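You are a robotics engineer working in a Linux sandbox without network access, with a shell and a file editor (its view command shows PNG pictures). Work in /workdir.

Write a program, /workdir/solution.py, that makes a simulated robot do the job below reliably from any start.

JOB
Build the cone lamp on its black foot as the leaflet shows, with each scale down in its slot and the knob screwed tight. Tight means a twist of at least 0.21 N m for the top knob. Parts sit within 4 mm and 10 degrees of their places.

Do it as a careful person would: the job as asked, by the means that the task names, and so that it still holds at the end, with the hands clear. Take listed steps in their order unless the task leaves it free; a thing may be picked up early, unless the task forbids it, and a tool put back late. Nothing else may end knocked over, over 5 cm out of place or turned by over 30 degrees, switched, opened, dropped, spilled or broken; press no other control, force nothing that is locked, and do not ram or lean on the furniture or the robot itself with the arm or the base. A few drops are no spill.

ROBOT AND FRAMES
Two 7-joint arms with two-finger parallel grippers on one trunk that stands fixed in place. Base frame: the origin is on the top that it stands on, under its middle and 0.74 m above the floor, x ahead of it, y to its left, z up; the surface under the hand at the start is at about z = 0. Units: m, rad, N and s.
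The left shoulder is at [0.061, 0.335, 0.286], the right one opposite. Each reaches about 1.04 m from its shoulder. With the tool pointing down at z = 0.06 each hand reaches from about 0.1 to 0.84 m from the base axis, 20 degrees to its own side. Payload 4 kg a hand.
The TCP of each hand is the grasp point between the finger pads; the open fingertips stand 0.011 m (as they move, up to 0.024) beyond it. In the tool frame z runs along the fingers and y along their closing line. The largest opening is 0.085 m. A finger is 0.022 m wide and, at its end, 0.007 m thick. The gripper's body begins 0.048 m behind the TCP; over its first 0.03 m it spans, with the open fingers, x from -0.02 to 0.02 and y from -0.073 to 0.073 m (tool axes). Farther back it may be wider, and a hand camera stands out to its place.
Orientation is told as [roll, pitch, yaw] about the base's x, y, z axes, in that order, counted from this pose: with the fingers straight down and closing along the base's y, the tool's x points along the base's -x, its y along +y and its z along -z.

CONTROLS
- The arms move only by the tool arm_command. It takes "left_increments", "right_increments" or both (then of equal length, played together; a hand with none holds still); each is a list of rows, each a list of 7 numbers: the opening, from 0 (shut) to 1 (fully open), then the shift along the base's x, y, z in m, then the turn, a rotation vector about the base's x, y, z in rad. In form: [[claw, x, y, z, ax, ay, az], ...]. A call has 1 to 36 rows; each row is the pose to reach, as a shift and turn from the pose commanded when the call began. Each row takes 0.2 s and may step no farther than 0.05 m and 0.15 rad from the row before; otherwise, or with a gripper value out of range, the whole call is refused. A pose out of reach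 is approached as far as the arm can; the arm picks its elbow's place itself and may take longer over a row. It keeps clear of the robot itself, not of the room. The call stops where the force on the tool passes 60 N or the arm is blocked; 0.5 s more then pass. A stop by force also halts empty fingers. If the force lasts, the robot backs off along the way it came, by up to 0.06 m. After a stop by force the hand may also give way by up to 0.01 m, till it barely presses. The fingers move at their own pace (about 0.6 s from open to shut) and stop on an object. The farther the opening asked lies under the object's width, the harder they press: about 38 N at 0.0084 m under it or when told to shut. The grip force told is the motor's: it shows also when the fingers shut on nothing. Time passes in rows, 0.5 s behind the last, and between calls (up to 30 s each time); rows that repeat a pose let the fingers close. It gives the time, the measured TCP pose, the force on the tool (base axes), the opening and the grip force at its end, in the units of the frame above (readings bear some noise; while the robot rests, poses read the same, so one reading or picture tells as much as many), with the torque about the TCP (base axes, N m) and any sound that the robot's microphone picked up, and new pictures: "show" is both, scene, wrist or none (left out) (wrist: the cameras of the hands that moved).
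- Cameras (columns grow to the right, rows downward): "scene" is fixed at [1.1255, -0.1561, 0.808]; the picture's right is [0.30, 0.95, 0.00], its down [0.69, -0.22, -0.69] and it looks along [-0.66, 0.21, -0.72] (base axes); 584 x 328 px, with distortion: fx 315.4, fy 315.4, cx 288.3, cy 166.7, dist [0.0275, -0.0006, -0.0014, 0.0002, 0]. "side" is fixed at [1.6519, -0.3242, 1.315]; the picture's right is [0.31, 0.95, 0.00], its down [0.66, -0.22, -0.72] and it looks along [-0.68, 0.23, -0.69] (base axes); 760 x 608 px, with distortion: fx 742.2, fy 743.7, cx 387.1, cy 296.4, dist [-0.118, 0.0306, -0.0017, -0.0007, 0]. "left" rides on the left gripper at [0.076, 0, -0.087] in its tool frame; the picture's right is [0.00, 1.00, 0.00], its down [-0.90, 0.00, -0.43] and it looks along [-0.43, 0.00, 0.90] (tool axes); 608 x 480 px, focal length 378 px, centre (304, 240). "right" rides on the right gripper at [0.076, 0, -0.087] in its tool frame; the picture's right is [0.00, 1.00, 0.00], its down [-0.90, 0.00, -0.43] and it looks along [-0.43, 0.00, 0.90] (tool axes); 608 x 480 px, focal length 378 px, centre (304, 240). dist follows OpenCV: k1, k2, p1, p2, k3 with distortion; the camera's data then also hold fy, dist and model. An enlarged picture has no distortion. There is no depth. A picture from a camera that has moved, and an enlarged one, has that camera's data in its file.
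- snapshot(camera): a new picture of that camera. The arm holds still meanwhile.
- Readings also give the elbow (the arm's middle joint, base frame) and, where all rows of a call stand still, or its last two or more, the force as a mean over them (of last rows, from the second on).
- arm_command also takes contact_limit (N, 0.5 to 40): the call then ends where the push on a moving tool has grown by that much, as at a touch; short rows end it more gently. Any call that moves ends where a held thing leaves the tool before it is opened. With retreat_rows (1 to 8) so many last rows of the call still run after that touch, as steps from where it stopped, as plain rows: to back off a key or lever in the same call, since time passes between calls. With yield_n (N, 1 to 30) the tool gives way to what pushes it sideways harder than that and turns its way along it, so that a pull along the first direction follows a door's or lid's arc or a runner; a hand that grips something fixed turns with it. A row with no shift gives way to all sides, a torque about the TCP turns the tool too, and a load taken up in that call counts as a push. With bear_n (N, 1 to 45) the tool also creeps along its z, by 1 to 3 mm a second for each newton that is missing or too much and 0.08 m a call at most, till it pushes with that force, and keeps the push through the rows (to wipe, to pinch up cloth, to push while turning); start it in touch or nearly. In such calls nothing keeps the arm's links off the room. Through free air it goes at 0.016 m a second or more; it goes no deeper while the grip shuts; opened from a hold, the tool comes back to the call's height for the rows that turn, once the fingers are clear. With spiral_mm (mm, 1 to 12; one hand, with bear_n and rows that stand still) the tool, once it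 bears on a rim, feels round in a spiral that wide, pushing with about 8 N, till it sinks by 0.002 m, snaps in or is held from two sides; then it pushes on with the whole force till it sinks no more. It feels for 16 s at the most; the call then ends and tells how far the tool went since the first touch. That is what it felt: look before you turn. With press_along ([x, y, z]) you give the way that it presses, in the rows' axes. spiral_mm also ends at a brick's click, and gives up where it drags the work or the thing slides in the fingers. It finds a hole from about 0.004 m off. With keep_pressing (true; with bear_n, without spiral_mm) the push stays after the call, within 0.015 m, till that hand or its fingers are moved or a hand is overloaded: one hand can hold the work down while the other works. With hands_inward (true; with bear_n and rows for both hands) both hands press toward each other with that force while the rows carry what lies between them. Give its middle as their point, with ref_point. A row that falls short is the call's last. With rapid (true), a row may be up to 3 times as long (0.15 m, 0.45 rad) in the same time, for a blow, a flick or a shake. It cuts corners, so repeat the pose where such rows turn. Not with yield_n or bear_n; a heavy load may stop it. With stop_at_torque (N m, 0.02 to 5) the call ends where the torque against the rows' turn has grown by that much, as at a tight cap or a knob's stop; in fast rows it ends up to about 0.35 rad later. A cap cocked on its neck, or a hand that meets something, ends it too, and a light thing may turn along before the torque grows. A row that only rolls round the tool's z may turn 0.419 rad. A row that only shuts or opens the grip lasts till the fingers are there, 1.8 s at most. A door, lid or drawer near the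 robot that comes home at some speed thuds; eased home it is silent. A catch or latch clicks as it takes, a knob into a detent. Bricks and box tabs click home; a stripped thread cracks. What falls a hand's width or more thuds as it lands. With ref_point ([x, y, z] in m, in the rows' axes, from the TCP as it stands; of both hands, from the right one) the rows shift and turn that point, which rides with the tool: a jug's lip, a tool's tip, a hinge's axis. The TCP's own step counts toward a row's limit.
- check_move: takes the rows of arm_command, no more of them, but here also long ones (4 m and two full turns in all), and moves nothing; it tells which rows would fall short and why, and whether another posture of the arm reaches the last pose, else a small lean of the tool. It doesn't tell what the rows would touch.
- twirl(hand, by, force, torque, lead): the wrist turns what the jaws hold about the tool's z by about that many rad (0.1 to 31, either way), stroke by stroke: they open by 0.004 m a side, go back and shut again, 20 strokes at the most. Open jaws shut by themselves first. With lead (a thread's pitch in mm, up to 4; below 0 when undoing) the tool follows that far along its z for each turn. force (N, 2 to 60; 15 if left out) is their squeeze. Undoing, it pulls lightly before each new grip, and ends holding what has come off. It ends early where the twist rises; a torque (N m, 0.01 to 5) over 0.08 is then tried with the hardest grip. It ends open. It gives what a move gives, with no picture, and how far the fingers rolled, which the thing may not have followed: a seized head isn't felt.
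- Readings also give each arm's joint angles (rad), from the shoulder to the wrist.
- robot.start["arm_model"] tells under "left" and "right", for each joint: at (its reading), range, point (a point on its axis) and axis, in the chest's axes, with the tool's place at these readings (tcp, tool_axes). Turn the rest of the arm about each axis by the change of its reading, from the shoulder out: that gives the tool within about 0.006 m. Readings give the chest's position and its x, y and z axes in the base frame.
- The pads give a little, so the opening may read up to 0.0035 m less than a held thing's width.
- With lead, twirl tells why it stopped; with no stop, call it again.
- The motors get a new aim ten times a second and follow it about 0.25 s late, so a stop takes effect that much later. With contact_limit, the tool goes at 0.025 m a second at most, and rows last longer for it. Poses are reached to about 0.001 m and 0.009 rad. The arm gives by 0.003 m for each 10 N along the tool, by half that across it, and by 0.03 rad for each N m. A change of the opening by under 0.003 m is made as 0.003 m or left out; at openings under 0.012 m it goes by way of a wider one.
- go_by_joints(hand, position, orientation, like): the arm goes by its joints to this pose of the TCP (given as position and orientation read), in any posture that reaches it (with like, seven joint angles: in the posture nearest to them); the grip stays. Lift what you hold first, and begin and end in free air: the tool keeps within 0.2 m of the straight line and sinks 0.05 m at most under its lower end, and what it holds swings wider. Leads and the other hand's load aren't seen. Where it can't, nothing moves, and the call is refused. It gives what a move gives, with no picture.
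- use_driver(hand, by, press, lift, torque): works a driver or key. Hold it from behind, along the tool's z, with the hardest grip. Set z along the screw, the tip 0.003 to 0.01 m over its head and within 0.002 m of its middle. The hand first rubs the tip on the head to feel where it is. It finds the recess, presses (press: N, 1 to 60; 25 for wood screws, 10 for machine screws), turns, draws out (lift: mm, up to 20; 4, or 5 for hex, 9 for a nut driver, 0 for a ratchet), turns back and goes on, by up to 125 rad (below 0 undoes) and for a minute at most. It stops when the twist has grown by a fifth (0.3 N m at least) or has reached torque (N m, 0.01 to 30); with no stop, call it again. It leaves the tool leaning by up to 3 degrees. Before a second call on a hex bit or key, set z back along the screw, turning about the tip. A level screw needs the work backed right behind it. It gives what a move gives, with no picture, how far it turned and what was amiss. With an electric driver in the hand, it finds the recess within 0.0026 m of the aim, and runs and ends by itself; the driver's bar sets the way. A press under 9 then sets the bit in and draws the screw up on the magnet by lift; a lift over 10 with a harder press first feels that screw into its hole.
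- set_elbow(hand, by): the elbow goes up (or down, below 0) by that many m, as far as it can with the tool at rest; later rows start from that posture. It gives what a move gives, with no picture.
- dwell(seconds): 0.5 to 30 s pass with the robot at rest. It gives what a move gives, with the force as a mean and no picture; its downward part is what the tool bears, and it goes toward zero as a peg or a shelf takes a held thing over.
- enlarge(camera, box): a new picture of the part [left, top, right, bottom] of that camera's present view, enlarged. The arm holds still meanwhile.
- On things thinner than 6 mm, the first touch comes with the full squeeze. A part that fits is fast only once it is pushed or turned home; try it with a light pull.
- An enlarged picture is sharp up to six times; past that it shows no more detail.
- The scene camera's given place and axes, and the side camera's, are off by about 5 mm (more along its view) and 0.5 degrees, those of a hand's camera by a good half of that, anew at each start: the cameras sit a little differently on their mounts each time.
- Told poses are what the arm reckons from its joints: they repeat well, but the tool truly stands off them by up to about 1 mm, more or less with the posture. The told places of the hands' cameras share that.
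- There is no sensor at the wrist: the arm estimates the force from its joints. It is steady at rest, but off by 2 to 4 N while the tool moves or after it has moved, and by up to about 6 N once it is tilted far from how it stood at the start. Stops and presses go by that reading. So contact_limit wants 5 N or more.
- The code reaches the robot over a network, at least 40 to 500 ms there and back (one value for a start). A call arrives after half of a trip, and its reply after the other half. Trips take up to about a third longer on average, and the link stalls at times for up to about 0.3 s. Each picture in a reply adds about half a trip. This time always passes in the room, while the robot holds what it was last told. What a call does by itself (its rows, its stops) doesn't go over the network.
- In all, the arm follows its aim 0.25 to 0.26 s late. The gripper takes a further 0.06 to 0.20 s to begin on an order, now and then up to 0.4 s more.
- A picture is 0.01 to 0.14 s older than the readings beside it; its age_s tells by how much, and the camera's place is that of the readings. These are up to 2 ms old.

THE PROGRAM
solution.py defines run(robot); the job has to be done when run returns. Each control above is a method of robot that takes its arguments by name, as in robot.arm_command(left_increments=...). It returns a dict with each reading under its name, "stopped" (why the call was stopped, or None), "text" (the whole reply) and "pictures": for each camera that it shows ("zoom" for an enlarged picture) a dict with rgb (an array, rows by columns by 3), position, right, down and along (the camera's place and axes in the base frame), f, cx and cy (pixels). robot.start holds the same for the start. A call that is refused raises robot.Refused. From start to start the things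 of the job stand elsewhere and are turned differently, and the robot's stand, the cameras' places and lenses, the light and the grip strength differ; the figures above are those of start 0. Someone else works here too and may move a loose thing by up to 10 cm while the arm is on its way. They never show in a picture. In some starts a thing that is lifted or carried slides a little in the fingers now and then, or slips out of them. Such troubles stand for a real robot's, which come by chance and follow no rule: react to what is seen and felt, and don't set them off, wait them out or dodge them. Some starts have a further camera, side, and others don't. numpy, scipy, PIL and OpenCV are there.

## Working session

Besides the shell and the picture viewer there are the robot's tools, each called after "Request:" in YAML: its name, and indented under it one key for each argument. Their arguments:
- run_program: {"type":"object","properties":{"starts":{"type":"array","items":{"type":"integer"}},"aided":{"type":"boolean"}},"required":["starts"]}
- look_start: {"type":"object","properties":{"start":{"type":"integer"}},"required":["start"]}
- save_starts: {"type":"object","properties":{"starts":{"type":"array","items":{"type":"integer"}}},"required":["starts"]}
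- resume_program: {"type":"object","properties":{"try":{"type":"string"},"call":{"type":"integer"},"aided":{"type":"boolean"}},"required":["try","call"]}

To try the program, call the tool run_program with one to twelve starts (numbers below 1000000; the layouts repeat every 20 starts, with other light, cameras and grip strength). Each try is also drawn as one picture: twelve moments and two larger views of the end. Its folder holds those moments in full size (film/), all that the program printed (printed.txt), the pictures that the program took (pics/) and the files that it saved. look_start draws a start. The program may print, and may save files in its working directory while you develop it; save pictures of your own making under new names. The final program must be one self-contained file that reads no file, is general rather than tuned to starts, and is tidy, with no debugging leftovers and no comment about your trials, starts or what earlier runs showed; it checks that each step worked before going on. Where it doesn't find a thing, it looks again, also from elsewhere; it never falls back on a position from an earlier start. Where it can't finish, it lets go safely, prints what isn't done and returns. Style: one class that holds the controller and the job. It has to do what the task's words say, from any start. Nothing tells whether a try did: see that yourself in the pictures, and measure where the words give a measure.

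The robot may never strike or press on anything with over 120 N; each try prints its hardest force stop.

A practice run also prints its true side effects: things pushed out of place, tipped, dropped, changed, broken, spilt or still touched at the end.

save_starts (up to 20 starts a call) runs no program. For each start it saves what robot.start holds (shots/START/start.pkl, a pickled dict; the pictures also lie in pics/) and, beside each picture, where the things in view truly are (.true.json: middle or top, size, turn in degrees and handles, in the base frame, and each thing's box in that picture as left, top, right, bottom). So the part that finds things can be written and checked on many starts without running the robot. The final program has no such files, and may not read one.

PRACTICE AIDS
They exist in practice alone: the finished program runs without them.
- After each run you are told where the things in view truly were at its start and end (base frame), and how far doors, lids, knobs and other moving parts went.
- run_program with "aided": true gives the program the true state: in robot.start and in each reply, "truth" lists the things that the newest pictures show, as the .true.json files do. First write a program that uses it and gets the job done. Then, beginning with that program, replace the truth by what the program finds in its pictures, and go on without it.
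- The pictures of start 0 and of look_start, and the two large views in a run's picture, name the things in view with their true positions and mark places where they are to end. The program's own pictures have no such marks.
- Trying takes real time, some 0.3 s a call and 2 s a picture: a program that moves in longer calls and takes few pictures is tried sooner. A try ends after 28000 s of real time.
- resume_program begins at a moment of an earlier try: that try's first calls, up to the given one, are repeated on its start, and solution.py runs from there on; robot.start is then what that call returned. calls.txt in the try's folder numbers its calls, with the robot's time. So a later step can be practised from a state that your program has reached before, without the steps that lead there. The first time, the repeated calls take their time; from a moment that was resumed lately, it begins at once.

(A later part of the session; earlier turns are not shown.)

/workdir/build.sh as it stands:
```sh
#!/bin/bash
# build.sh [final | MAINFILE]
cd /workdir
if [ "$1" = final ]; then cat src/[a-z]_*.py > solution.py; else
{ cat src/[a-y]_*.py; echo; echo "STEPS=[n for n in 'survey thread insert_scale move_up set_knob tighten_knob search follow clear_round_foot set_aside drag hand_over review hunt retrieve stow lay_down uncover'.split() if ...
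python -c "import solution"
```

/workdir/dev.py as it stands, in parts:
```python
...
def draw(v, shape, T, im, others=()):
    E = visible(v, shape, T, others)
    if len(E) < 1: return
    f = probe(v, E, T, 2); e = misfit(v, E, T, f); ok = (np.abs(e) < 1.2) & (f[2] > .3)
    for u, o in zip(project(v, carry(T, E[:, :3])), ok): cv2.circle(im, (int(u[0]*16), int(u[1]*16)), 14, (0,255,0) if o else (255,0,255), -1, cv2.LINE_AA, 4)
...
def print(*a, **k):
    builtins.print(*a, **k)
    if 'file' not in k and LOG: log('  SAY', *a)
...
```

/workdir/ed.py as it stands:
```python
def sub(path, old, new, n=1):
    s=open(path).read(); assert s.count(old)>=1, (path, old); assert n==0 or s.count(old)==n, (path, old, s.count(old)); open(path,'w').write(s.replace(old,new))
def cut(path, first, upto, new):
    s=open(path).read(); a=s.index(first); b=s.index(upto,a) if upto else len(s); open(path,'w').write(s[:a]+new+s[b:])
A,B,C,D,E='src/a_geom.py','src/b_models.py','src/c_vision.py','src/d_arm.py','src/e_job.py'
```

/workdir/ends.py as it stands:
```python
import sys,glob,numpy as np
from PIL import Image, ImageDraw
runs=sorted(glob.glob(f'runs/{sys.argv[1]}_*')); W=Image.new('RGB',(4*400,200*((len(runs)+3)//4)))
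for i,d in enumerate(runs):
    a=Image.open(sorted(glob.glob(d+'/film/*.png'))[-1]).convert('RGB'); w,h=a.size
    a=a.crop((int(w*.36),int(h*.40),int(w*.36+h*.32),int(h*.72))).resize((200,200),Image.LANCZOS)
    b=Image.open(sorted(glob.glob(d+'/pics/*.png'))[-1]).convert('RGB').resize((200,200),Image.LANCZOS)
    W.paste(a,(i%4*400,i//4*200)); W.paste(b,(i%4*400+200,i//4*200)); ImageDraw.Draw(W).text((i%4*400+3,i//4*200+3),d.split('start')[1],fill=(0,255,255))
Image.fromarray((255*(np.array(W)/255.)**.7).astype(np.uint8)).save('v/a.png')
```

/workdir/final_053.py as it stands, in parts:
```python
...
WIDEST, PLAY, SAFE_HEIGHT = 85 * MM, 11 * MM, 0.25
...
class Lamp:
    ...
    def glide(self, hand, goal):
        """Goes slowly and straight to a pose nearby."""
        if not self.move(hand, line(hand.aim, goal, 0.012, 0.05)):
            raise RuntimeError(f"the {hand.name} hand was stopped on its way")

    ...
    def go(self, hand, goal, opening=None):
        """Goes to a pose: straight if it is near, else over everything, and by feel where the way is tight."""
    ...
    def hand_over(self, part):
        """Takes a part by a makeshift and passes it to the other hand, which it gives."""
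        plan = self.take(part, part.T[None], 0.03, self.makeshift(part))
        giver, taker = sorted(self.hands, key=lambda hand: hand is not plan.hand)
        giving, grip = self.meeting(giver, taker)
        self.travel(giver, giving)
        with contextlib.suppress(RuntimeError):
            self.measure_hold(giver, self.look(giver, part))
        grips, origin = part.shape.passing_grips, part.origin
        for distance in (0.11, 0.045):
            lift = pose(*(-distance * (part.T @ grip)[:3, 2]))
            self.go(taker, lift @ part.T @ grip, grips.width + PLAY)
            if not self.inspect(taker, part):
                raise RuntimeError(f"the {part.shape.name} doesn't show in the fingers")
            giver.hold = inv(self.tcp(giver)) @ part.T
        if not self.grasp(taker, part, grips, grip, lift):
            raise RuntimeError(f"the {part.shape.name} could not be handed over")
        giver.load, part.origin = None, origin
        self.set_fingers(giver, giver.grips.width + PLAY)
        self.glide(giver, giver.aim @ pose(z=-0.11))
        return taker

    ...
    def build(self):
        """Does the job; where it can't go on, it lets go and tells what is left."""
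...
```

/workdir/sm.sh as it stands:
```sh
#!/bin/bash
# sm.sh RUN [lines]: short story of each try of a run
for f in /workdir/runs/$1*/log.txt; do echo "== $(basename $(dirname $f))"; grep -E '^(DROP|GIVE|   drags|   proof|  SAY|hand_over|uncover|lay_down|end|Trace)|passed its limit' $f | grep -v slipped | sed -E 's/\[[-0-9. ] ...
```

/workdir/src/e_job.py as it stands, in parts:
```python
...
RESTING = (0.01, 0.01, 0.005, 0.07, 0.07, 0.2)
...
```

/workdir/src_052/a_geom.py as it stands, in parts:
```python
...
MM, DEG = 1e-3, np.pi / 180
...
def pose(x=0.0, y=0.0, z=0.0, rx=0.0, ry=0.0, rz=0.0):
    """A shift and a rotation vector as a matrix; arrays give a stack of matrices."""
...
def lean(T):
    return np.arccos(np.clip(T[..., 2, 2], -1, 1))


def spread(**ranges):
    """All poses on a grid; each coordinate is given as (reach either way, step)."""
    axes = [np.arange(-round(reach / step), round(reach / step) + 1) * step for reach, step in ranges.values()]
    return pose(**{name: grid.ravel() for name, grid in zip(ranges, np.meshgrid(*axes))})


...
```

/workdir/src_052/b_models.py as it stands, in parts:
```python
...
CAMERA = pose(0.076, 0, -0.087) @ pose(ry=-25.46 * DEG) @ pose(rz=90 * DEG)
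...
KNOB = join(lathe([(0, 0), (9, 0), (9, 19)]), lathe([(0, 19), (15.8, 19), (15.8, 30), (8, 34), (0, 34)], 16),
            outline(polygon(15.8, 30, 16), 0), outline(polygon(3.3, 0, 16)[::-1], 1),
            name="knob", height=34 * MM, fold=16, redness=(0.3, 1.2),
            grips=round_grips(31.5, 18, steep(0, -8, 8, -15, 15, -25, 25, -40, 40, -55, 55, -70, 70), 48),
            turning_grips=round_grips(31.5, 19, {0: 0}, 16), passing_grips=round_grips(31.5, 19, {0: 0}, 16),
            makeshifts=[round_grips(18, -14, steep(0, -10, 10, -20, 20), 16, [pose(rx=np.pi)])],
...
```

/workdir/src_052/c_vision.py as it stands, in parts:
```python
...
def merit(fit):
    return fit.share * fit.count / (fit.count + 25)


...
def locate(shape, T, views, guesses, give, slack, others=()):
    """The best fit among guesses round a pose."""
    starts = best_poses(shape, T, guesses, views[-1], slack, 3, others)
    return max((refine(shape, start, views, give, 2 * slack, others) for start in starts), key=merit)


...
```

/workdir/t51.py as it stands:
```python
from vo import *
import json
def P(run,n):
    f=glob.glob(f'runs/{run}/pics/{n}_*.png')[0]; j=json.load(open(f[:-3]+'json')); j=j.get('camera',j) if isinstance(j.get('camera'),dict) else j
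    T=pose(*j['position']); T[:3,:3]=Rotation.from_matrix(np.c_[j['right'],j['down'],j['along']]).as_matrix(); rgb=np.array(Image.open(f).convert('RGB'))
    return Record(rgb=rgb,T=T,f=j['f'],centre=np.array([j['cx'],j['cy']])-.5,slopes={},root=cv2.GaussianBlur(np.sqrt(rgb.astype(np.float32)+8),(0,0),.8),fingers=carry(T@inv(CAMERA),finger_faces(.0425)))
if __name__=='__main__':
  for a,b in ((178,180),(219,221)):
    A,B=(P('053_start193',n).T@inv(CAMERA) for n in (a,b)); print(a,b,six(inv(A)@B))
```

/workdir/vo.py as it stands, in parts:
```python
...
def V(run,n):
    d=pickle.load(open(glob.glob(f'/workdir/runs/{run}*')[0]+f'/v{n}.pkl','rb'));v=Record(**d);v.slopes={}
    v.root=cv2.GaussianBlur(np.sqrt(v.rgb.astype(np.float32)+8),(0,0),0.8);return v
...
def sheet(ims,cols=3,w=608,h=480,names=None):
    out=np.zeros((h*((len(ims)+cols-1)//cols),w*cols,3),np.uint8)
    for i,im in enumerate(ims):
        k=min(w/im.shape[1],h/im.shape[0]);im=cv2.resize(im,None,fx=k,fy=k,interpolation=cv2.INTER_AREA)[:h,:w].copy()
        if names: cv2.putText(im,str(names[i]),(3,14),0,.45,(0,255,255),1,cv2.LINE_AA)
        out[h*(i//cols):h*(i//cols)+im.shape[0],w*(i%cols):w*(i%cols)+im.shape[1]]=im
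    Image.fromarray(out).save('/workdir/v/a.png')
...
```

```bash
cd /workdir && cat > t52.py <<'E'
from t51 import *
ims=[];names=[]
rng=np.random.default_rng(0)
for n,dist in ((178,.11),(219,.11),(221,.045)):
    v=P('053_start193',n); T0=v.T@inv(CAMERA)@pose(z=dist)@inv(KNOB.passing_grips.tools[0])
    tcp=v.T@inv(CAMERA)
    for give in (RESTING,(.01,.01,.005,.02,.02,.2),(.01,.01,.005,.005,.005,.2)):
      out=[]
      for k in range(8):
        T=T0@pose(*rng.normal(0,(.002,.002,.001,.02,.02,.1)))
        g=spread(x=(6*MM,1.5*MM),y=(6*MM,1.5*MM),z=(6*MM,3*MM))@T
        f=locate(KNOB,T,[v],g,give,1.5*MM); out.append((round(lean(inv(T0)@f.T)/DEG),round(merit(f),2),f.count))
      print(n,give[3],[tuple(map(float,o)) for o in out]); ims.append(draw(v,KNOB,f.T,r=25)); names.append(f'{n} {give[3]}')
sheet(ims[:6],3,500,400,names)
E
python t52.py
```

```text
178 0.07 [(16.0, 0.53, 104.0), (16.0, 0.52, 104.0), (16.0, 0.53, 104.0), (16.0, 0.53, 104.0), (16.0, 0.52, 104.0), (16.0, 0.51, 106.0), (16.0, 0.49, 104.0), (15.0, 0.46, 106.0)]
178 0.02 [(1.0, 0.64, 118.0), (2.0, 0.4, 118.0), (1.0, 0.64, 118.0), (1.0, 0.64, 118.0), (2.0, 0.37, 118.0), (1.0, 0.63, 118.0), (2.0, 0.38, 118.0), (1.0, 0.64, 118.0)]
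178 0.005 [(1.0, 0.52, 118.0), (1.0, 0.47, 118.0), (0.0, 0.38, 118.0), (1.0, 0.62, 118.0), (1.0, 0.49, 118.0), (2.0, 0.45, 118.0), (2.0, 0.61, 118.0), (1.0, 0.3, 118.0)]
219 0.07 [(1.0, 0.68, 118.0), (1.0, 0.68, 118.0), (1.0, 0.68, 118.0), (1.0, 0.68, 118.0), (1.0, 0.68, 118.0), (1.0, 0.68, 118.0), (1.0, 0.68, 118.0), (16.0, 0.51, 104.0)]
219 0.02 [(1.0, 0.68, 118.0), (1.0, 0.66, 118.0), (1.0, 0.67, 118.0), (1.0, 0.68, 118.0), (1.0, 0.63, 118.0), (1.0, 0.68, 118.0), (1.0, 0.64, 118.0), (1.0, 0.54, 118.0)]
219 0.005 [(2.0, 0.65, 118.0), (1.0, 0.12, 118.0), (1.0, 0.58, 118.0), (1.0, 0.1, 112.0), (1.0, 0.51, 118.0), (2.0, 0.48, 118.0), (1.0, 0.65, 118.0), (1.0, 0.55, 118.0)]
221 0.07 [(0.0, 0.57, 125.0), (0.0, 0.57, 125.0), (0.0, 0.57, 125.0), (0.0, 0.56, 125.0), (0.0, 0.56, 125.0), (0.0, 0.56, 125.0), (0.0, 0.57, 125.0), (0.0, 0.56, 125.0)]
221 0.02 [(0.0, 0.56, 125.0), (0.0, 0.56, 125.0), (0.0, 0.57, 124.0), (0.0, 0.57, 125.0), (2.0, 0.21, 118.0), (0.0, 0.56, 125.0), (0.0, 0.57, 125.0), (0.0, 0.56, 125.0)]
221 0.005 [(1.0, 0.51, 121.0), (1.0, 0.55, 125.0), (0.0, 0.55, 124.0), (2.0, 0.26, 119.0), (1.0, 0.51, 124.0), (1.0, 0.48, 126.0), (2.0, 0.41, 127.0), (2.0, 0.4, 127.0)]
```

```bash
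cd /workdir && cat > t52.py <<'E'
from t51 import *
STIFF=(.01,.01,.005,.02,.02,.2)
def old(S,T,v,o=()): return locate(S,T,[v],spread(x=(6*MM,1.5*MM),y=(6*MM,1.5*MM),z=(6*MM,3*MM))@T,RESTING,1.5*MM,o)
def fine(S,T,v,o=()): return locate(S,T,[v],spread(x=(6*MM,MM),y=(6*MM,MM),z=(6*MM,1.5*MM))@T,RESTING,.7*MM,o)
def both(S,T,v,o=()):
    g=spread(x=(6*MM,MM),y=(6*MM,MM),z=(6*MM,1.5*MM))@T
    return max((locate(S,T,[v],g,RESTING,s*MM,o) for s in (.6,1.5)),key=merit)
if __name__=='__main__':
  cases=[(n,P('053_start193',n),d) for n,d in ((178,.11),(219,.11),(221,.045))]+[(n,V(r,n),d) for r,n,d in (('052_start173',22,.11),('052_start173',23,.045),('051_start141',151,.11))]
  for n,v,dist in cases:
    T0=v.T@inv(CAMERA)@pose(z=dist)@inv(KNOB.passing_grips.tools[0])
    for m in (old,fine,both):
      rng=np.random.default_rng(0); out=[]
      for k in range(30):
        f=m(KNOB,T0@pose(*rng.normal(0,(.002,.002,.001,.03,.03,.1))),v); out.append((lean(inv(T0)@f.T)/DEG,merit(f)))
      out=np.array(out); print(n,m.__name__,'tilted',(out[:,0]>5).sum(),'weak',(out[:,1]<.35).sum(),np.percentile(out[:,1],[10,50,90]))
E
python t52.py; cat t43.py
```

```text
178 old tilted 30 weak 0 [0.49 0.52 0.53]
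178 fine tilted 10 weak 0 [0.52 0.64 0.65]
178 both tilted 10 weak 0 [0.53 0.64 0.64]
219 old tilted 4 weak 0 [0.51 0.68 0.68]
219 fine tilted 4 weak 0 [0.45 0.68 0.68]
219 both tilted 3 weak 0 [0.66 0.68 0.68]
221 old tilted 0 weak 0 [0.56 0.56 0.57]
221 fine tilted 0 weak 0 [0.56 0.57 0.57]
221 both tilted 0 weak 0 [0.56 0.57 0.57]
22 old tilted 6 weak 0 [0.47 0.68 0.69]
22 fine tilted 3 weak 0 [0.65 0.68 0.69]
22 both tilted 3 weak 0 [0.65 0.68 0.69]
23 old tilted 0 weak 0 [0.66 0.66 0.66]
23 fine tilted 0 weak 0 [0.66 0.66 0.66]
23 both tilted 0 weak 0 [0.66 0.66 0.66]
151 old tilted 4 weak 0 [0.38 0.5  0.5 ]
151 fine tilted 0 weak 0 [0.5 0.5 0.5]
151 both tilted 0 weak 0 [0.49 0.5  0.5 ]
from vo import *
import re,collections
rng=np.random.default_rng(0); H=collections.defaultdict(list)
for lg in glob.glob('runs/034*_start*/log.txt')+glob.glob('runs/050*_start*/log.txt'):
    for m in re.finditer(r'locate (sleeve|knob|\w+ ring|\w+ scale) v(\d+) .* share ([0-9.]+) n \d+\n    feel [^\n]*\n    grip True',open(lg).read()):
        H[m[1]].append((lg.split('/')[1],int(m[2])))
for name,L in H.items():
    out=[]
    for i in rng.permutation(len(L))[:10]:
        v=V(*L[i]); d=Lamp.__new__(Lamp); d.things=[]
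        for nm,T in v.things: d.add(SHAPES[nm],T)
        part=min((t for t in d.things if t.shape.name==name),key=lambda t:norm((t.T-v.tcp)[:3,3])); d.look=lambda *a,**k:v
        if 'scale' in name: part.seat=Record(shape=FOOT)
        if not d.inspect(None,part): continue
        true=part.T
        for r in (5,8,11,14,18,24,32):
            a=rng.uniform(0,7); part.T=pose(r*MM*np.cos(a),r*MM*np.sin(a))@true@pose(rz=rng.uniform(-.5,.5)*('ring' in name))
            ok=d.inspect(None,part); e=norm((part.T-true)[:2,3])*1000
            out.append((r,0 if not ok else 1 if e<2.5 else 2,e))
    out=np.array(out); print(f'{name:13s}',' '.join(f"{r:.0f}:{np.bincount(out[out[:,0]==r,1].astype(int),minlength=3)}" for r in np.unique(out[:,0])), out[out[:,1]==2,2].round(),flush=True)
```

```bash
cd /workdir && cat > e55.py <<'E'
from ed import *
sub(E,"""        for distance in (0.11, 0.045):
            lift = pose(*(-distance * (part.T @ grip)[:3, 2]))
            self.go(taker, lift @ part.T @ grip, grips.width + PLAY)
""","""        self.go(taker, part.T @ grip @ pose(z=-0.11), grips.width + PLAY)
        for _ in range(2):
            lift = pose(*(-0.045 * (part.T @ grip)[:3, 2]))
            self.glide(taker, lift @ part.T @ grip)
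""")
E
python e55.py && ./build.sh x14.py
```

```text
(no output)
```

Request:
run_program:
  starts: [200,201,203,207,209,213,215,216]

```text
start 200: the program ran to its end; ended at 1544 s after 854 calls; force stops 0; side effects: none; picture: runs/054_start200/film.png
truly, at the start (base frame, m): light sleeve middle [0.453, 0.088, 0.052], turned -139.0 degrees; large lamp ring middle [0.622, -0.077, 0.029], turned 141.0 degrees; large veneer scale middle [0.743, -0.135, 0.069], turned 135.0 degrees; large veneer scale middle [0.673, -0.206, 0.069], turned 135.0 degrees; large veneer scale middle [0.602, -0.277, 0.069], turned 135.0 degrees; large veneer scale middle [0.791, -0.183, 0.069], turned -45.0 degrees; large veneer scale middle [0.72, -0.253, 0.069], turned -45.0 degrees; large veneer scale middle [0.65, -0.324, 0.069], turned -45.0 degrees; medium lamp ring middle [0.482, -0.194, 0.027], turned -125.0 degrees; medium veneer scale middle [0.28, 0.328, 0.078], turned 135.0 degrees; medium veneer scale middle [0.209, 0.258, 0.078], turned 135.0 degrees; medium veneer scale middle [0.138, 0.187, 0.078], turned 135.0 degrees; medium veneer scale middle [0.335, 0.273, 0.078], turned -45.0 degrees; medium veneer scale middle [0.265, 0.202, 0.078], turned -45.0 degrees; medium veneer scale middle [0.194, 0.131, 0.078], turned -45.0 degrees; small lamp ring middle [0.545, 0.146, 0.014], turned -18.0 degrees
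truly, at the end (base frame, m): light sleeve middle [0.439, -0.028, 0.071], turned -124.0 degrees; large lamp ring middle [0.439, -0.028, 0.134], turned 136.0 degrees; large veneer scale middle [0.377, -0.046, 0.092], turned -163.0 degrees; large veneer scale middle [0.5, -0.011, 0.092], turned 16.0 degrees; large veneer scale middle [0.454, 0.034, 0.092], turned 76.0 degrees; large veneer scale middle [0.393, 0.016, 0.092], turned 136.0 degrees; large veneer scale middle [0.423, -0.09, 0.092], turned -104.0 degrees; large veneer scale middle [0.484, -0.072, 0.092], turned -45.0 degrees; medium lamp ring middle [0.439, -0.028, 0.171], turned -167.0 degrees; medium veneer scale middle [0.452, -0.086, 0.141], turned -77.0 degrees; medium veneer scale middle [0.482, 0.012, 0.141], turned 43.0 degrees; medium veneer scale middle [0.495, -0.046, 0.141], turned -17.0 degrees; medium veneer scale middle [0.382, -0.011, 0.141], turned 163.0 degrees; medium veneer scale middle [0.395, -0.068, 0.141], turned -137.0 degrees; medium veneer scale middle [0.425, 0.029, 0.141], turned 104.0 degrees; small lamp ring middle [0.439, -0.028, 0.194], turned 15.0 degrees

start 201: the program ran to its end; ended at 1463 s after 555 calls; force stops 0; side effects: lamp sleeve on the floor; picture: runs/054_start201/film.png
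truly, at the start (base frame, m): light sleeve middle [0.688, 0.098, 0.016], turned -45.0 degrees; large lamp ring middle [0.651, -0.064, 0.029], turned 135.0 degrees; large veneer scale middle [0.743, -0.135, 0.069], turned 135.0 degrees; large veneer scale middle [0.673, -0.206, 0.069], turned 135.0 degrees; large veneer scale middle [0.602, -0.277, 0.069], turned 135.0 degrees; large veneer scale middle [0.791, -0.183, 0.069], turned -45.0 degrees; large veneer scale middle [0.72, -0.253, 0.069], turned -45.0 degrees; large veneer scale middle [0.65, -0.324, 0.069], turned -45.0 degrees; medium lamp ring middle [0.53, -0.202, 0.027], turned -100.0 degrees; medium veneer scale middle [0.28, 0.328, 0.078], turned 135.0 degrees; medium veneer scale middle [0.209, 0.258, 0.078], turned 135.0 degrees; medium veneer scale middle [0.138, 0.187, 0.078], turned 135.0 degrees; medium veneer scale middle [0.335, 0.273, 0.078], turned -45.0 degrees; medium veneer scale middle [0.265, 0.202, 0.078], turned -45.0 degrees; medium veneer scale middle [0.194, 0.131, 0.078], turned -45.0 degrees; small lamp ring middle [0.588, 0.096, 0.014], turned 151.0 degrees
truly, at the end (base frame, m): light sleeve middle [1.015, 0.344, -0.723], turned -35.0 degrees; large lamp ring middle [0.651, -0.064, 0.029], turned 135.0 degrees; large veneer scale middle [0.743, -0.135, 0.069], turned 135.0 degrees; large veneer scale middle [0.673, -0.206, 0.069], turned 135.0 degrees; large veneer scale middle [0.602, -0.277, 0.069], turned 135.0 degrees; large veneer scale middle [0.791, -0.183, 0.069], turned -45.0 degrees; large veneer scale middle [0.72, -0.253, 0.069], turned -45.0 degrees; large veneer scale middle [0.65, -0.324, 0.069], turned -45.0 degrees; medium lamp ring middle [0.53, -0.202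, 0.027], turned -100.0 degrees; medium veneer scale middle [0.28, 0.328, 0.078], turned 135.0 degrees; medium veneer scale middle [0.209, 0.258, 0.078], turned 135.0 degrees; medium veneer scale middle [0.138, 0.187, 0.078], turned 135.0 degrees; medium veneer scale middle [0.335, 0.273, 0.078], turned -45.0 degrees; medium veneer scale middle [0.265, 0.202, 0.078], turned -45.0 degrees; medium veneer scale middle [0.194, 0.131, 0.078], turned -45.0 degrees; small lamp ring middle [0.588, 0.096, 0.014], turned 151.0 degrees

start 203: the program ran to its end; ended at 1387 s after 758 calls; force stops 0; side effects: none; picture: runs/054_start203/film.png
truly, at the start (base frame, m): light sleeve middle [0.536, 0.074, 0.052], turned -169.0 degrees; large lamp ring middle [0.651, -0.064, 0.029], turned 135.0 degrees; large veneer scale middle [0.743, -0.135, 0.069], turned 135.0 degrees; large veneer scale middle [0.673, -0.206, 0.069], turned 135.0 degrees; large veneer scale middle [0.602, -0.277, 0.069], turned 135.0 degrees; large veneer scale middle [0.791, -0.183, 0.069], turned -45.0 degrees; large veneer scale middle [0.72, -0.253, 0.069], turned -45.0 degrees; large veneer scale middle [0.65, -0.324, 0.069], turned -45.0 degrees; medium lamp ring middle [0.509, -0.182, 0.027], turned 145.0 degrees; medium veneer scale middle [0.28, 0.328, 0.078], turned 135.0 degrees; medium veneer scale middle [0.209, 0.258, 0.078], turned 135.0 degrees; medium veneer scale middle [0.138, 0.187, 0.078], turned 135.0 degrees; medium veneer scale middle [0.335, 0.273, 0.078], turned -45.0 degrees; medium veneer scale middle [0.265, 0.202, 0.078], turned -45.0 degrees; medium veneer scale middle [0.194, 0.131, 0.078], turned -45.0 degrees; small lamp ring middle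 [0.621, 0.106, 0.011], turned -155.0 degrees
truly, at the end (base frame, m): light sleeve middle [0.439, -0.028, 0.071], turned -104.0 degrees; large lamp ring middle [0.439, -0.028, 0.134], turned -165.0 degrees; large veneer scale middle [0.377, -0.045, 0.092], turned -165.0 degrees; large veneer scale middle [0.5, -0.011, 0.092], turned 15.0 degrees; large veneer scale middle [0.455, 0.033, 0.092], turned 75.0 degrees; large veneer scale middle [0.394, 0.017, 0.092], turned 135.0 degrees; large veneer scale middle [0.422, -0.089, 0.092], turned -106.0 degrees; large veneer scale middle [0.484, -0.073, 0.092], turned -45.0 degrees; medium lamp ring middle [0.438, -0.028, 0.171], turned 75.0 degrees; medium veneer scale middle [0.453, -0.086, 0.141], turned -76.0 degrees; medium veneer scale middle [0.495, -0.044, 0.141], turned -15.0 degrees; medium veneer scale middle [0.481, 0.013, 0.141], turned 45.0 degrees; medium veneer scale middle [0.381, -0.013, 0.141], turned 165.0 degrees; medium veneer scale middle [0.396, -0.07, 0.141], turned -135.0 degrees; medium veneer scale middle [0.423, 0.029, 0.141], turned 105.0 degrees; small lamp ring middle [0.439, -0.028, 0.194], turned -106.0 degrees

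start 207: the program ran to its end; ended at 1746 s after 942 calls; force stops 0; side effects: none; picture: runs/054_start207/film.png
truly, at the start (base frame, m): light sleeve middle [0.479, 0.223, 0.052], turned -56.0 degrees; large lamp ring middle [0.625, -0.112, 0.029], turned -37.0 degrees; large veneer scale middle [0.743, -0.135, 0.069], turned 135.0 degrees; large veneer scale middle [0.673, -0.206, 0.069], turned 135.0 degrees; large veneer scale middle [0.602, -0.277, 0.069], turned 135.0 degrees; large veneer scale middle [0.791, -0.183, 0.069], turned -45.0 degrees; large veneer scale middle [0.72, -0.253, 0.069], turned -45.0 degrees; large veneer scale middle [0.65, -0.324, 0.069], turned -45.0 degrees; medium lamp ring middle [0.504, -0.189, 0.027], turned 150.0 degrees; medium veneer scale middle [0.28, 0.328, 0.078], turned 135.0 degrees; medium veneer scale middle [0.209, 0.258, 0.078], turned 135.0 degrees; medium veneer scale middle [0.138, 0.187, 0.078], turned 135.0 degrees; medium veneer scale middle [0.335, 0.273, 0.078], turned -45.0 degrees; medium veneer scale middle [0.265, 0.202, 0.078], turned -45.0 degrees; medium veneer scale middle [0.194, 0.131, 0.078], turned -45.0 degrees; small lamp ring middle [0.556, 0.055, 0.014], turned -167.0 degrees
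truly, at the end (base frame, m): light sleeve middle [0.438, -0.029, 0.071], turned -77.0 degrees; large lamp ring middle [0.439, -0.028, 0.134], turned 14.0 degrees; large veneer scale middle [0.377, -0.044, 0.092], turned -164.0 degrees; large veneer scale middle [0.456, 0.033, 0.092], turned 75.0 degrees; large veneer scale middle [0.483, -0.074, 0.092], turned -46.0 degrees; large veneer scale middle [0.394, 0.017, 0.092], turned 134.0 degrees; large veneer scale middle [0.5, -0.012, 0.092], turned 14.0 degrees; large veneer scale middle [0.422, -0.089, 0.092], turned -106.0 degrees; medium lamp ring middle [0.438, -0.028, 0.171], turned 136.0 degrees; medium veneer scale middle [0.496, -0.043, 0.141], turned -14.0 degrees; medium veneer scale middle [0.48, 0.014, 0.141], turned 46.0 degrees; medium veneer scale middle [0.455, -0.085, 0.141], turned -74.0 degrees; medium veneer scale middle [0.381, -0.013, 0.141], turned 166.0 degrees; medium veneer scale middle [0.397, -0.07, 0.141], turned -135.0 degrees; medium veneer scale middle [0.422, 0.029, 0.141], turned 106.0 degrees; small lamp ring middle [0.438, -0.028, 0.194], turned -106.0 degrees

start 209: the program ran to its end; ended at 1574 s after 772 calls; force stops 0; side effects: none; picture: runs/054_start209/film.png
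truly, at the start (base frame, m): light sleeve middle [0.468, 0.113, 0.052], turned 123.0 degrees; large lamp ring middle [0.653, -0.095, 0.029], turned -133.0 degrees; large veneer scale middle [0.743, -0.135, 0.069], turned 135.0 degrees; large veneer scale middle [0.673, -0.206, 0.069], turned 135.0 degrees; large veneer scale middle [0.602, -0.277, 0.069], turned 135.0 degrees; large veneer scale middle [0.791, -0.183, 0.069], turned -45.0 degrees; large veneer scale middle [0.72, -0.254, 0.069], turned -45.0 degrees; large veneer scale middle [0.65, -0.324, 0.069], turned -45.0 degrees; medium lamp ring middle [0.499, -0.18, 0.027], turned -86.0 degrees; medium veneer scale middle [0.28, 0.328, 0.078], turned 135.0 degrees; medium veneer scale middle [0.209, 0.258, 0.078], turned 135.0 degrees; medium veneer scale middle [0.138, 0.187, 0.078], turned 135.0 degrees; medium veneer scale middle [0.335, 0.273, 0.078], turned -45.0 degrees; medium veneer scale middle [0.265, 0.202, 0.078], turned -45.0 degrees; medium veneer scale middle [0.194, 0.131, 0.078], turned -45.0 degrees; small lamp ring middle [0.548, 0.069, 0.014], turned 135.0 degrees
truly, at the end (base frame, m): light sleeve middle [0.439, -0.029, 0.071], turned -127.0 degrees; large lamp ring middle [0.439, -0.028, 0.134], turned -166.0 degrees; large veneer scale middle [0.377, -0.044, 0.092], turned -165.0 degrees; large veneer scale middle [0.457, 0.033, 0.092], turned 74.0 degrees; large veneer scale middle [0.421, -0.089, 0.092], turned -106.0 degrees; large veneer scale middle [0.395, 0.018, 0.092], turned 134.0 degrees; large veneer scale middle [0.501, -0.014, 0.092], turned 13.0 degrees; large veneer scale middle [0.483, -0.075, 0.092], turned -46.0 degrees; medium lamp ring middle [0.439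, -0.028, 0.171], turned -108.0 degrees; medium veneer scale middle [0.495, -0.047, 0.141], turned -18.0 degrees; medium veneer scale middle [0.451, -0.086, 0.141], turned -79.0 degrees; medium veneer scale middle [0.482, 0.011, 0.141], turned 43.0 degrees; medium veneer scale middle [0.383, -0.01, 0.141], turned 161.0 degrees; medium veneer scale middle [0.426, 0.029, 0.141], turned 102.0 degrees; medium veneer scale middle [0.395, -0.068, 0.141], turned -138.0 degrees; small lamp ring middle [0.439, -0.028, 0.194], turned 135.0 degrees

start 213: the program ran to its end; ended at 1788 s after 896 calls; force stops 0; side effects: none; picture: runs/054_start213/film.png
truly, at the start (base frame, m): light sleeve middle [0.635, 0.069, 0.052], turned -137.0 degrees; large lamp ring middle [0.651, -0.064, 0.029], turned 135.0 degrees; large veneer scale middle [0.743, -0.135, 0.069], turned 135.0 degrees; large veneer scale middle [0.673, -0.206, 0.069], turned 135.0 degrees; large veneer scale middle [0.602, -0.277, 0.069], turned 135.0 degrees; large veneer scale middle [0.791, -0.183, 0.069], turned -45.0 degrees; large veneer scale middle [0.72, -0.253, 0.069], turned -45.0 degrees; large veneer scale middle [0.65, -0.324, 0.069], turned -45.0 degrees; medium lamp ring middle [0.541, -0.173, 0.027], turned 135.0 degrees; medium veneer scale middle [0.28, 0.328, 0.078], turned 135.0 degrees; medium veneer scale middle [0.209, 0.258, 0.078], turned 135.0 degrees; medium veneer scale middle [0.138, 0.187, 0.078], turned 135.0 degrees; medium veneer scale middle [0.335, 0.273, 0.078], turned -45.0 degrees; medium veneer scale middle [0.265, 0.202, 0.078], turned -45.0 degrees; medium veneer scale middle [0.194, 0.131, 0.078], turned -45.0 degrees; small lamp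 ring middle [0.409, 0.124, 0.014], turned 113.0 degrees
truly, at the end (base frame, m): light sleeve middle [0.438, -0.028, 0.071], turned 9.0 degrees; large lamp ring middle [0.439, -0.028, 0.134], turned -166.0 degrees; large veneer scale middle [0.377, -0.044, 0.092], turned -165.0 degrees; large veneer scale middle [0.483, -0.074, 0.092], turned -47.0 degrees; large veneer scale middle [0.457, 0.033, 0.092], turned 74.0 degrees; large veneer scale middle [0.395, 0.018, 0.092], turned 133.0 degrees; large veneer scale middle [0.5, -0.013, 0.092], turned 14.0 degrees; large veneer scale middle [0.421, -0.089, 0.092], turned -106.0 degrees; medium lamp ring middle [0.438, -0.028, 0.171], turned 74.0 degrees; medium veneer scale middle [0.453, -0.085, 0.141], turned -77.0 degrees; medium veneer scale middle [0.481, 0.013, 0.141], turned 44.0 degrees; medium veneer scale middle [0.495, -0.045, 0.141], turned -16.0 degrees; medium veneer scale middle [0.382, -0.012, 0.141], turned 164.0 degrees; medium veneer scale middle [0.396, -0.069, 0.141], turned -136.0 degrees; medium veneer scale middle [0.424, 0.029, 0.141], turned 105.0 degrees; small lamp ring middle [0.439, -0.028, 0.194], turned 14.0 degrees

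start 215: the program ran to its end; ended at 1786 s after 881 calls; force stops 0; side effects: none; picture: runs/054_start215/film.png
truly, at the start (base frame, m): light sleeve middle [0.61, 0.09, 0.052], turned 43.0 degrees; large lamp ring middle [0.639, -0.039, 0.029], turned 16.0 degrees; large veneer scale middle [0.743, -0.135, 0.069], turned 135.0 degrees; large veneer scale middle [0.673, -0.206, 0.069], turned 135.0 degrees; large veneer scale middle [0.602, -0.277, 0.069], turned 135.0 degrees; large veneer scale middle [0.791, -0.183, 0.069], turned -45.0 degrees; large veneer scale middle [0.72, -0.253, 0.069], turned -45.0 degrees; large veneer scale middle [0.65, -0.324, 0.069], turned -45.0 degrees; medium lamp ring middle [0.509, -0.165, 0.027], turned -101.0 degrees; medium veneer scale middle [0.28, 0.328, 0.078], turned 135.0 degrees; medium veneer scale middle [0.209, 0.258, 0.078], turned 135.0 degrees; medium veneer scale middle [0.138, 0.187, 0.078], turned 135.0 degrees; medium veneer scale middle [0.335, 0.273, 0.078], turned -45.0 degrees; medium veneer scale middle [0.265, 0.202, 0.078], turned -45.0 degrees; medium veneer scale middle [0.194, 0.131, 0.078], turned -45.0 degrees; small lamp ring middle [0.387, 0.315, 0.014], turned 11.0 degrees
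truly, at the end (base frame, m): light sleeve middle [0.439, -0.029, 0.071], turned 28.0 degrees; large lamp ring middle [0.439, -0.028, 0.134], turned 74.0 degrees; large veneer scale middle [0.377, -0.044, 0.092], turned -165.0 degrees; large veneer scale middle [0.483, -0.074, 0.092], turned -45.0 degrees; large veneer scale middle [0.457, 0.032, 0.092], turned 74.0 degrees; large veneer scale middle [0.394, 0.017, 0.092], turned 135.0 degrees; large veneer scale middle [0.421, -0.09, 0.092], turned -107.0 degrees; large veneer scale middle [0.501, -0.013, 0.092], turned 14.0 degrees; medium lamp ring middle [0.439, -0.028, 0.171], turned -164.0 degrees; medium veneer scale middle [0.496, -0.043, 0.141], turned -15.0 degrees; medium veneer scale middle [0.397, -0.071, 0.141], turned -134.0 degrees; medium veneer scale middle [0.454, -0.085, 0.141], turned -74.0 degrees; medium veneer scale middle [0.381, -0.014, 0.141], turned 166.0 degrees; medium veneer scale middle [0.423, 0.029, 0.141], turned 105.0 degrees; medium veneer scale middle [0.48, 0.014, 0.141], turned 46.0 degrees; small lamp ring middle [0.439, -0.029, 0.194], turned -105.0 degrees

start 216: the program ran to its end; ended at 904 s after 491 calls; force stops 0; side effects: none; picture: runs/054_start216/film.png
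truly, at the start (base frame, m): light sleeve middle [0.559, -0.015, 0.052], turned 114.0 degrees; large lamp ring middle [0.716, 0.002, 0.028], turned -39.0 degrees; large veneer scale middle [0.743, -0.135, 0.069], turned 135.0 degrees; large veneer scale middle [0.673, -0.206, 0.069], turned 135.0 degrees; large veneer scale middle [0.602, -0.277, 0.069], turned 135.0 degrees; large veneer scale middle [0.791, -0.183, 0.069], turned -45.0 degrees; large veneer scale middle [0.72, -0.253, 0.069], turned -45.0 degrees; large veneer scale middle [0.65, -0.324, 0.069], turned -45.0 degrees; medium lamp ring middle [0.553, -0.187, 0.027], turned 170.0 degrees; medium veneer scale middle [0.28, 0.328, 0.078], turned 135.0 degrees; medium veneer scale middle [0.209, 0.258, 0.078], turned 135.0 degrees; medium veneer scale middle [0.138, 0.187, 0.078], turned 135.0 degrees; medium veneer scale middle [0.335, 0.273, 0.078], turned -45.0 degrees; medium veneer scale middle [0.265, 0.202, 0.078], turned -45.0 degrees; medium veneer scale middle [0.194, 0.131, 0.078], turned -45.0 degrees; small lamp ring middle [0.516, 0.177, 0.014], turned -68.0 degrees
truly, at the end (base frame, m): light sleeve middle [0.439, -0.028, 0.072], turned -2.0 degrees; large lamp ring middle [0.439, -0.028, 0.134], turned -105.0 degrees; large veneer scale middle [0.378, -0.044, 0.092], turned -165.0 degrees; large veneer scale middle [0.501, -0.012, 0.092], turned 15.0 degrees; large veneer scale middle [0.456, 0.033, 0.092], turned 75.0 degrees; large veneer scale middle [0.907, -0.23, 0.011], turned 18.0 degrees; large veneer scale middle [0.422, -0.089, 0.092], turned -105.0 degrees; large veneer scale middle [0.484, -0.074, 0.092], turned -46.0 degrees; medium lamp ring middle [0.554, -0.187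, 0.027], turned 170.0 degrees; medium veneer scale middle [0.28, 0.328, 0.078], turned 135.0 degrees; medium veneer scale middle [0.209, 0.257, 0.078], turned 135.0 degrees; medium veneer scale middle [0.139, 0.186, 0.078], turned 135.0 degrees; medium veneer scale middle [0.336, 0.273, 0.078], turned -45.0 degrees; medium veneer scale middle [0.265, 0.202, 0.078], turned -45.0 degrees; medium veneer scale middle [0.194, 0.131, 0.078], turned -45.0 degrees; small lamp ring middle [0.517, 0.177, 0.014], turned -68.0 degrees
```

```bash
cd /workdir; ./sm.sh 054 14 | cut -c1-170
```

```text
== 054_start200
DROP knob lean 0.3 kit [[ 25.8 -131.2 167.2]]
 proof knob lean 71.6 kit [[ 95. -115. 17.2]] moved 1.8 0.66
DROP large scale lean 0.3 kit [[ 22.2 -0.1 144.8]]
 proof large scale lean 0.4 kit [[ 22.8 -0.1 124.2]] moved 2.5 0.71
DROP medium scale lean 0.6 kit [[-308.7 -100. 147.2]]
 proof medium scale lean 57.7 kit [[-302. -102.4 107.5]] moved 0.6 0.64
 SAY The lamp is built and the knob is tight.
end #853 t=1544 cpu=99
== 054_start201
DROP sleeve lean 90.0 kit [[ 87.1 267. 208.3]]
 AGAIN: the sleeve was not found.
 SAY Stopping: the sleeve was not found. Not done: the sleeve, the large ring, the large scales, the medium ring, the me
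end #555 t=1463 cpu=784
== 054_start203
DROP sleeve lean 0.1 kit [[ -2.4 101. 250.1]]
 proof sleeve lean 90.1 kit [[-14.1 23.3 26.1]] moved 3.5 0.84
 proof knob lean 0.3 kit [[-268.1 128.6 8.7]] moved 2.1 0.80
DROP knob lean 0.2 kit [[-267.1 128.4 83.5]]
 proof knob lean 0.1 kit [[-267.9 128.6 8.4]] moved 1.3 0.80
 SAY The lamp is built and the knob is tight.
end #758 t=1387 cpu=62
== 054_start207
 proof sleeve lean 0.3 kit [[-148.5 165.5 9.7]] moved 1.1 0.83
DROP sleeve lean 0.1 kit [[ -0.6 -38.4 231.7]]
 proof sleeve lean 0.2 kit [[ -0.4 -40.4 29.3]] moved 0.4 0.84
DROP large scale lean 0.2 kit [[308.1 -99.6 146.7]]
 proof large scale lean 90.1 kit [[ 179.5 -132. 27.1]] moved 1.3 0.68
hand_over large scale #338 t=578 cpu=67
 AGAIN: the large scale doesn't show in the fingers.
lay_down #357 t=612 cpu=69
 proof large scale lean 73.6 kit [[ 177.4 -136. 26.9]] moved 0.6 0.65
hand_over large scale #416 t=725 cpu=88
 SAY The lamp is built and the knob is tight.
end #942 t=1746 cpu=117
== 054_start209
DROP sleeve lean 0.2 kit [[-78.6 80.6 44.2]]
 proof sleeve lean 0.5 kit [[-79.1 82.1 9.4]] moved 2.1 0.78
DROP sleeve lean 6.0 kit [[-71.8 85. 167.5]]
 proof sleeve lean 89.8 kit [[-43. 36.4 26.5]] moved 9.2 0.73
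 SAY The lamp is built and the knob is tight.
end #772 t=1574 cpu=64
== 054_start213
hand_over knob #123 t=225 cpu=29
DROP sleeve lean 0.2 kit [[ 69.4 168.7 194.2]]
 proof sleeve lean 90.6 kit [[ 86.9 185.8 16.9]] moved 5.7 0.85
DROP medium scale lean 0.1 kit [[ 0.7 -77. 185.2]]
 proof medium scale lean 0.3 kit [[ 0.5 -75.9 164. ]] moved 2.5 0.73
DROP medium scale lean 0.1 kit [[-31.3 -21.4 184.2]]
 proof medium scale lean 9.0 kit [[-32.4 -21.6 169.3]] moved 0.8 0.68
DROP knob lean 0.4 kit [[ 101.5 -120.6 82.6]]
 proof knob lean 0.4 kit [[ 100.8 -119.9 8.8]] moved 7.8 0.76
 SAY The lamp is built and the knob is tight.
end #896 t=1788 cpu=78
== 054_start215
 proof sleeve lean 0.1 kit [[ 36. 163.1 7.9]] moved 1.0 0.86
DROP medium ring lean 0.2 kit [[ -1.3 -40.6 232.9]]
 proof medium ring lean 0.1 kit [[ -0.6 -40.6 154.5]] moved 2.7 0.86
 proof small ring lean 63.6 kit [[ -3.7 -30.1 199.4]] moved 0.9 0.80
DROP small scale lean 0.6 kit [[-168.5 69.3 232.2]]
 proof small scale lean 29.5 kit [[-36.8 82. 17.7]] moved 0.6 0.75
 SAY The lamp is built and the knob is tight.
end #881 t=1786 cpu=96
== 054_start216
DROP sleeve lean 5.9 kit [[ 83.2 58. 166.9]]
 proof sleeve lean 89.7 kit [[106.3 56.8 26. ]] moved 3.4 0.75
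DROP large ring lean 9.1 kit [[173.9 174.7 171.1]]
 proof large ring lean 7.5 kit [[176.7 181.2 7.7]] moved 2.3 0.83
DROP large scale lean 0.3 kit [[341. -99.4 250.4]]
 proof large scale lean 35.3 kit [[345.5 -99.7 106.7]] moved 0.7 0.58
DROP large scale lean 7.8 kit [[344.7 3.1 293.4]]
Traceback (most recent call last):
end #491 t=903 cpu=71
```

```bash
cd /workdir && tail -48 runs/054_start216/log.txt | cut -c1-170 | grep -v '^ *[~^]*$'; echo ======; sed -n '/^hand_over large scale #338/,/^stow/p' runs/054_start207/log.txt | cut -c1-150 | grep -v "locate held"; sed -n '/^hand_over large scale #416/,/^stow/p' runs/054_start207/log.txt | cut -c1-150 | grep -v "locate held"; echo ======; sed -n '/^thread small ring/,/^insert_scale/p' runs/054_start215/log.txt | cut -c1-170 | grep -v "locate held" | head -60
```

```text
    refine large scale v71 [ 1.  -0.5  2.1 -1.1  6.4 -3.7] share 0.17 n 545
    refine large scale v71 [-2.4  1.  -3.6  0.7 -1.1 -2.2] share 0.05 n 559
    detect large scale v71 [0. 0. 0.] yaw 0.0 lean 0.0 share 0.00 n 0
Traceback (most recent call last):
  File "solution.py", line 1852, in run
    try: MAIN(d)
  File "solution.py", line 1894, in MAIN
    d.build()
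  File "solution.py", line 1738, in build
    steps[0][1]()
  File "solution.py", line 1681, in fill
    self.attempt(self.insert_scale, ring, scales)
  File "solution.py", line 1560, in attempt
    return step(*arguments)
  File "solution.py", line 1844, in g
    return getattr(Lamp, name)(self, *a, **k)
  File "solution.py", line 1611, in insert_scale
    return self.retrieve(scale)
  File "solution.py", line 1844, in g
    return getattr(Lamp, name)(self, *a, **k)
  File "solution.py", line 1636, in retrieve
    self.search(scale)
  File "solution.py", line 1844, in g
    return getattr(Lamp, name)(self, *a, **k)
  File "solution.py", line 1206, in search
    worth, T = self.proof(part, fit.T)
  File "solution.py", line 1837, in proof
    r = Lamp.proof(self, part, T); log(f'   proof {part.shape.name} {where(r[1])} kit {carry(inv(self.kit),r[1][None,:3,3])*1000} moved {norm((r[1]-T)[:3,3])*1000:.1f} {r
  File "solution.py", line 1191, in proof
    T = refine(part.shape, T, views, np.repeat([5 * MM, 0.1], 3), 7 * MM, self.screens(part)).T
  File "solution.py", line 1786, in g
    log(f"    {tag} {getattr(shape,'name','held')} v{views[-1].n} {d} share {r.share:.2f} n {r.count}")
IndexError: list index out of range
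  SAY EXC IndexError: list index out of range
end #491 t=903 cpu=71
======
hand_over large scale #338 t=578 cpu=67
    locate large scale v57 [-0.9 -0.8  0.4 -1.6 -1.6  0.5] share 0.66 n 69
      #344 arm_command stopped in row 14 (right hand): touch []
    feel #344 False off [1.4 0.  2.9] F [ 1.6 -2.3  3.4] M [4.7 1.7 0.2]
    grip True w 0.0 f 28.0 F [-0.3 -1.1  1. ]
    feel #346 True off [-0.2  0.4  0.1] F [-0.9 -1.1 -1.6] M [ 4.  -1.3 -0.7]
    refine held v58 [ 0.1  0.   0.  -0.   0.   0. ] share 0.03 n 68
    locate large scale v59 [-0.5 -2.2  2.   2.   1.4  3.1] share 0.19 n 119
  SAY Trying again: the large scale doesn't show in the fingers.
stow  #357 t=612 cpu=69
hand_over large scale #416 t=725 cpu=88
    locate large scale v69 [-0.1 -2.5  1.1 -0.6  0.3  0.8] share 0.63 n 126
    feel #425 True off [-0.6 -0.   0.6] F [-0.4 -1.4  0.2] M [1.3 1.5 0.6]
    grip True w 2.5 f 28.7 F [-0.7  0.5  0.9]
    feel #427 True off [0.2 0.  0.4] F [-0.7 -2.  -2. ] M [-0.8  1.  -0.2]
    refine held v70 [ 0.4  0.2  0.1 -0.3 -0.1  0.4] share 0.26 n 105
    locate large scale v71 [-0.6 -2.9  2.2 -2.1 -0.1 -1.4] share 0.63 n 118
    locate large scale v72 [-0.1 -0.1  0.   0.   0.1 -0. ] share 0.64 n 118
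    feel #442 True off [ 0.   0.3 -0.1] F [ 1.7 -1.7 -1.5] M [ 2.6 -3.   0.9]
    grip True w 11.9 f 28.5 F [ 2.6 -1.1 -1.6]
stow  #445 t=779 cpu=90
======
thread small ring #536 t=965 cpu=43
   plan small ring at [387.1 313.8  10.9] yaw 11.5 lean 0.9: left cost 0.3 tool lean 1 lift [ 0.  0. 45.] posture [0.  0.3 0.2]
    locate small ring v81 [ 1.5  1.4 -0.9 -0.6 -0.8 -0.2] share 0.92 n 204
    refine small ring v81 [ 0. -0.  0. -0. -0. -0.] share 0.92 n 204
    locate small ring v81 [ 0. -0.  0.  0. -0. -0.] share 0.92 n 204
    feel #542 True off [ 0.3  0.2 -0.2] F [-0.5  0.6  2.1] M [-0.5 -3.   1.2]
    grip True w 56.0 f 27.8 F [-0.5  0.7  2.4]
    feel #544 True off [ 0.7 -0.1  0.3] F [ 0.5  2.  -0.6] M [-4.3 -1.1 -0.7]
    locate medium ring v82 [ 0.9  0.2 -0.  -0.   0.   0.1] share 0.74 n 189
    refine held v83 [-0.1 -0.4  0.   0.2  0.1  0. ] share 0.71 n 188
    refine small ring v83 [-0.  0. -0.  0. -0. -0.] share 0.71 n 188
    locate small ring v83 [-0.  0. -0.  0. -0. -0.] share 0.71 n 188
      #551 arm_command stopped in row 10 (left hand): the held thing left the tool; the commanded pose is now the measured one []
  SAY Trying again: the small ring slipped out of the fingers.
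thread small ring #552 t=998 cpu=46
search small ring #552 t=998 cpu=46
    refine small ring v84 [-0.8  0.6 -4.7 -0.4  0.3 -5.4] share 0.22 n 194
    refine small ring v84 [ 0.1 -1.6 -0.4 -0.6 -0.3  1.2] share 0.04 n 123
    refine small ring v84 [-0.8  0.6 -4.7 -0.4  0.3 -5.4] share 0.22 n 194
    refine small ring v84 [ -0.2   0.7 -10.4  -1.    1.   -3.5] share 0.16 n 204
    detect small ring v84 [0. 0. 0.] yaw 0.0 lean 0.0 share 0.00 n 0
    tumbled small ring v88 [445. -19. 199.] [-97. -64.  -3.] weight 0.60 share 0.73 n 724
    refine small ring v88 [-2.2  2.5 -1.  -3.5  3.4 -4. ] share 0.19 n 994
    refine small ring v88 [-6.7 -3.5 -3.1 -1.5  1.6  1.3] share 0.10 n 129
    refine small ring v88 [-2.2  2.5 -1.  -3.5  3.4 -4. ] share 0.19 n 994
    refine small ring v88 [ 1.  -1.7  3.3 -2.7 -0.5 -3. ] share 0.11 n 1008
    detect small ring v88 [364.3 113.5   4.5] yaw 9.4 lean 6.1 share 0.27 n 417
    refine small ring v92 [ 0.9 -0.2  0.1 -0.4  0.2  0.4] share 0.61 n 519
    locate small ring v89 [ 1.  -0.6  1.1  0.3 -0.5 -0.4] share 0.87 n 204
    locate small ring v90 [-0.3 -0.6 -0.   0.3 -0.4  0. ] share 0.98 n 59
    locate small ring v91 [ 4.1  2.8 -0.8  0.2 -1.2  0. ] share 0.72 n 52
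    locate small ring v92 [-0.6  0.4  0.5  0.4 -0.  -0.3] share 0.84 n 204
   proof small ring [444.5 -19.1 199.4] yaw -96.4 lean 63.6 kit [[ -3.7 -30.1 199.4]] moved 0.9 0.80
   plan small ring at [444.5 -19.1 199.4] yaw -96.4 lean 63.6: left cost 1.1 tool lean 64 lift [ 0.  0. 45.] posture [-1.3  1.2 -0.7]
    locate small ring v93 [-2.9  0.2  1.9  0.7  0.1 -0.1] share 0.87 n 201
    refine small ring v93 [-0.  0.  0.  0.  0. -0.] share 0.87 n 201
    locate small ring v93 [-0.  0.  0.  0.  0.  0.] share 0.87 n 201
    feel #621 True off [-0.6 -0.8 -0.4] F [ 4.5  1.9 -0.7] M [ 0.3  2.7 -5.2]
    grip True w 56.0 f 27.5 F [ 4.9  1.9 -0.2]
    feel #623 True off [ 0.4 -0.5 -0.4] F [ 4.3  2.2 -2.6] M [-3.   0.7 -5.4]
    locate medium ring v94 [-0.6 -0.4 -0.2 -0.  -0.  -0.1] share 0.80 n 175
    refine held v95 [-0.4 -0.   0.5  0.4  0.  -0. ] share 0.58 n 188
    refine small ring v95 [ 0.1  0.  -0.1 -0.  -0.1 -0. ] share 0.58 n 188
    locate small ring v95 [ 0.1  0.  -0.1 -0.1 -0.1 18.3] share 0.44 n 188
    feel #633 True off [-0.4 -0.2 -0.3] F [ 1.6 -0.3  1.5] M [ 0.   0.7 -0.3]
    feel #634 True off [-0.4 -0.2  1.8] F [1.4 0.1 4.2] M [0.2 0.9 1.9]
    feel #635 True off [-0.4 -0.1  0. ] F [ 1.8 -0.3  2.1] M [-0.1  0.4  1.8]
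    feel #637 True off [ 0.2  0.2 -0.2] F [ 0.6 -0.3 -1.9] M [ 0.1 -0.9  0.3]
    locate small ring v96 [-0.4  0.2 -0.6 -0.   0.   0.1] share 0.88 n 200
insert_scale small ring #640 t=1164 cpu=67
```

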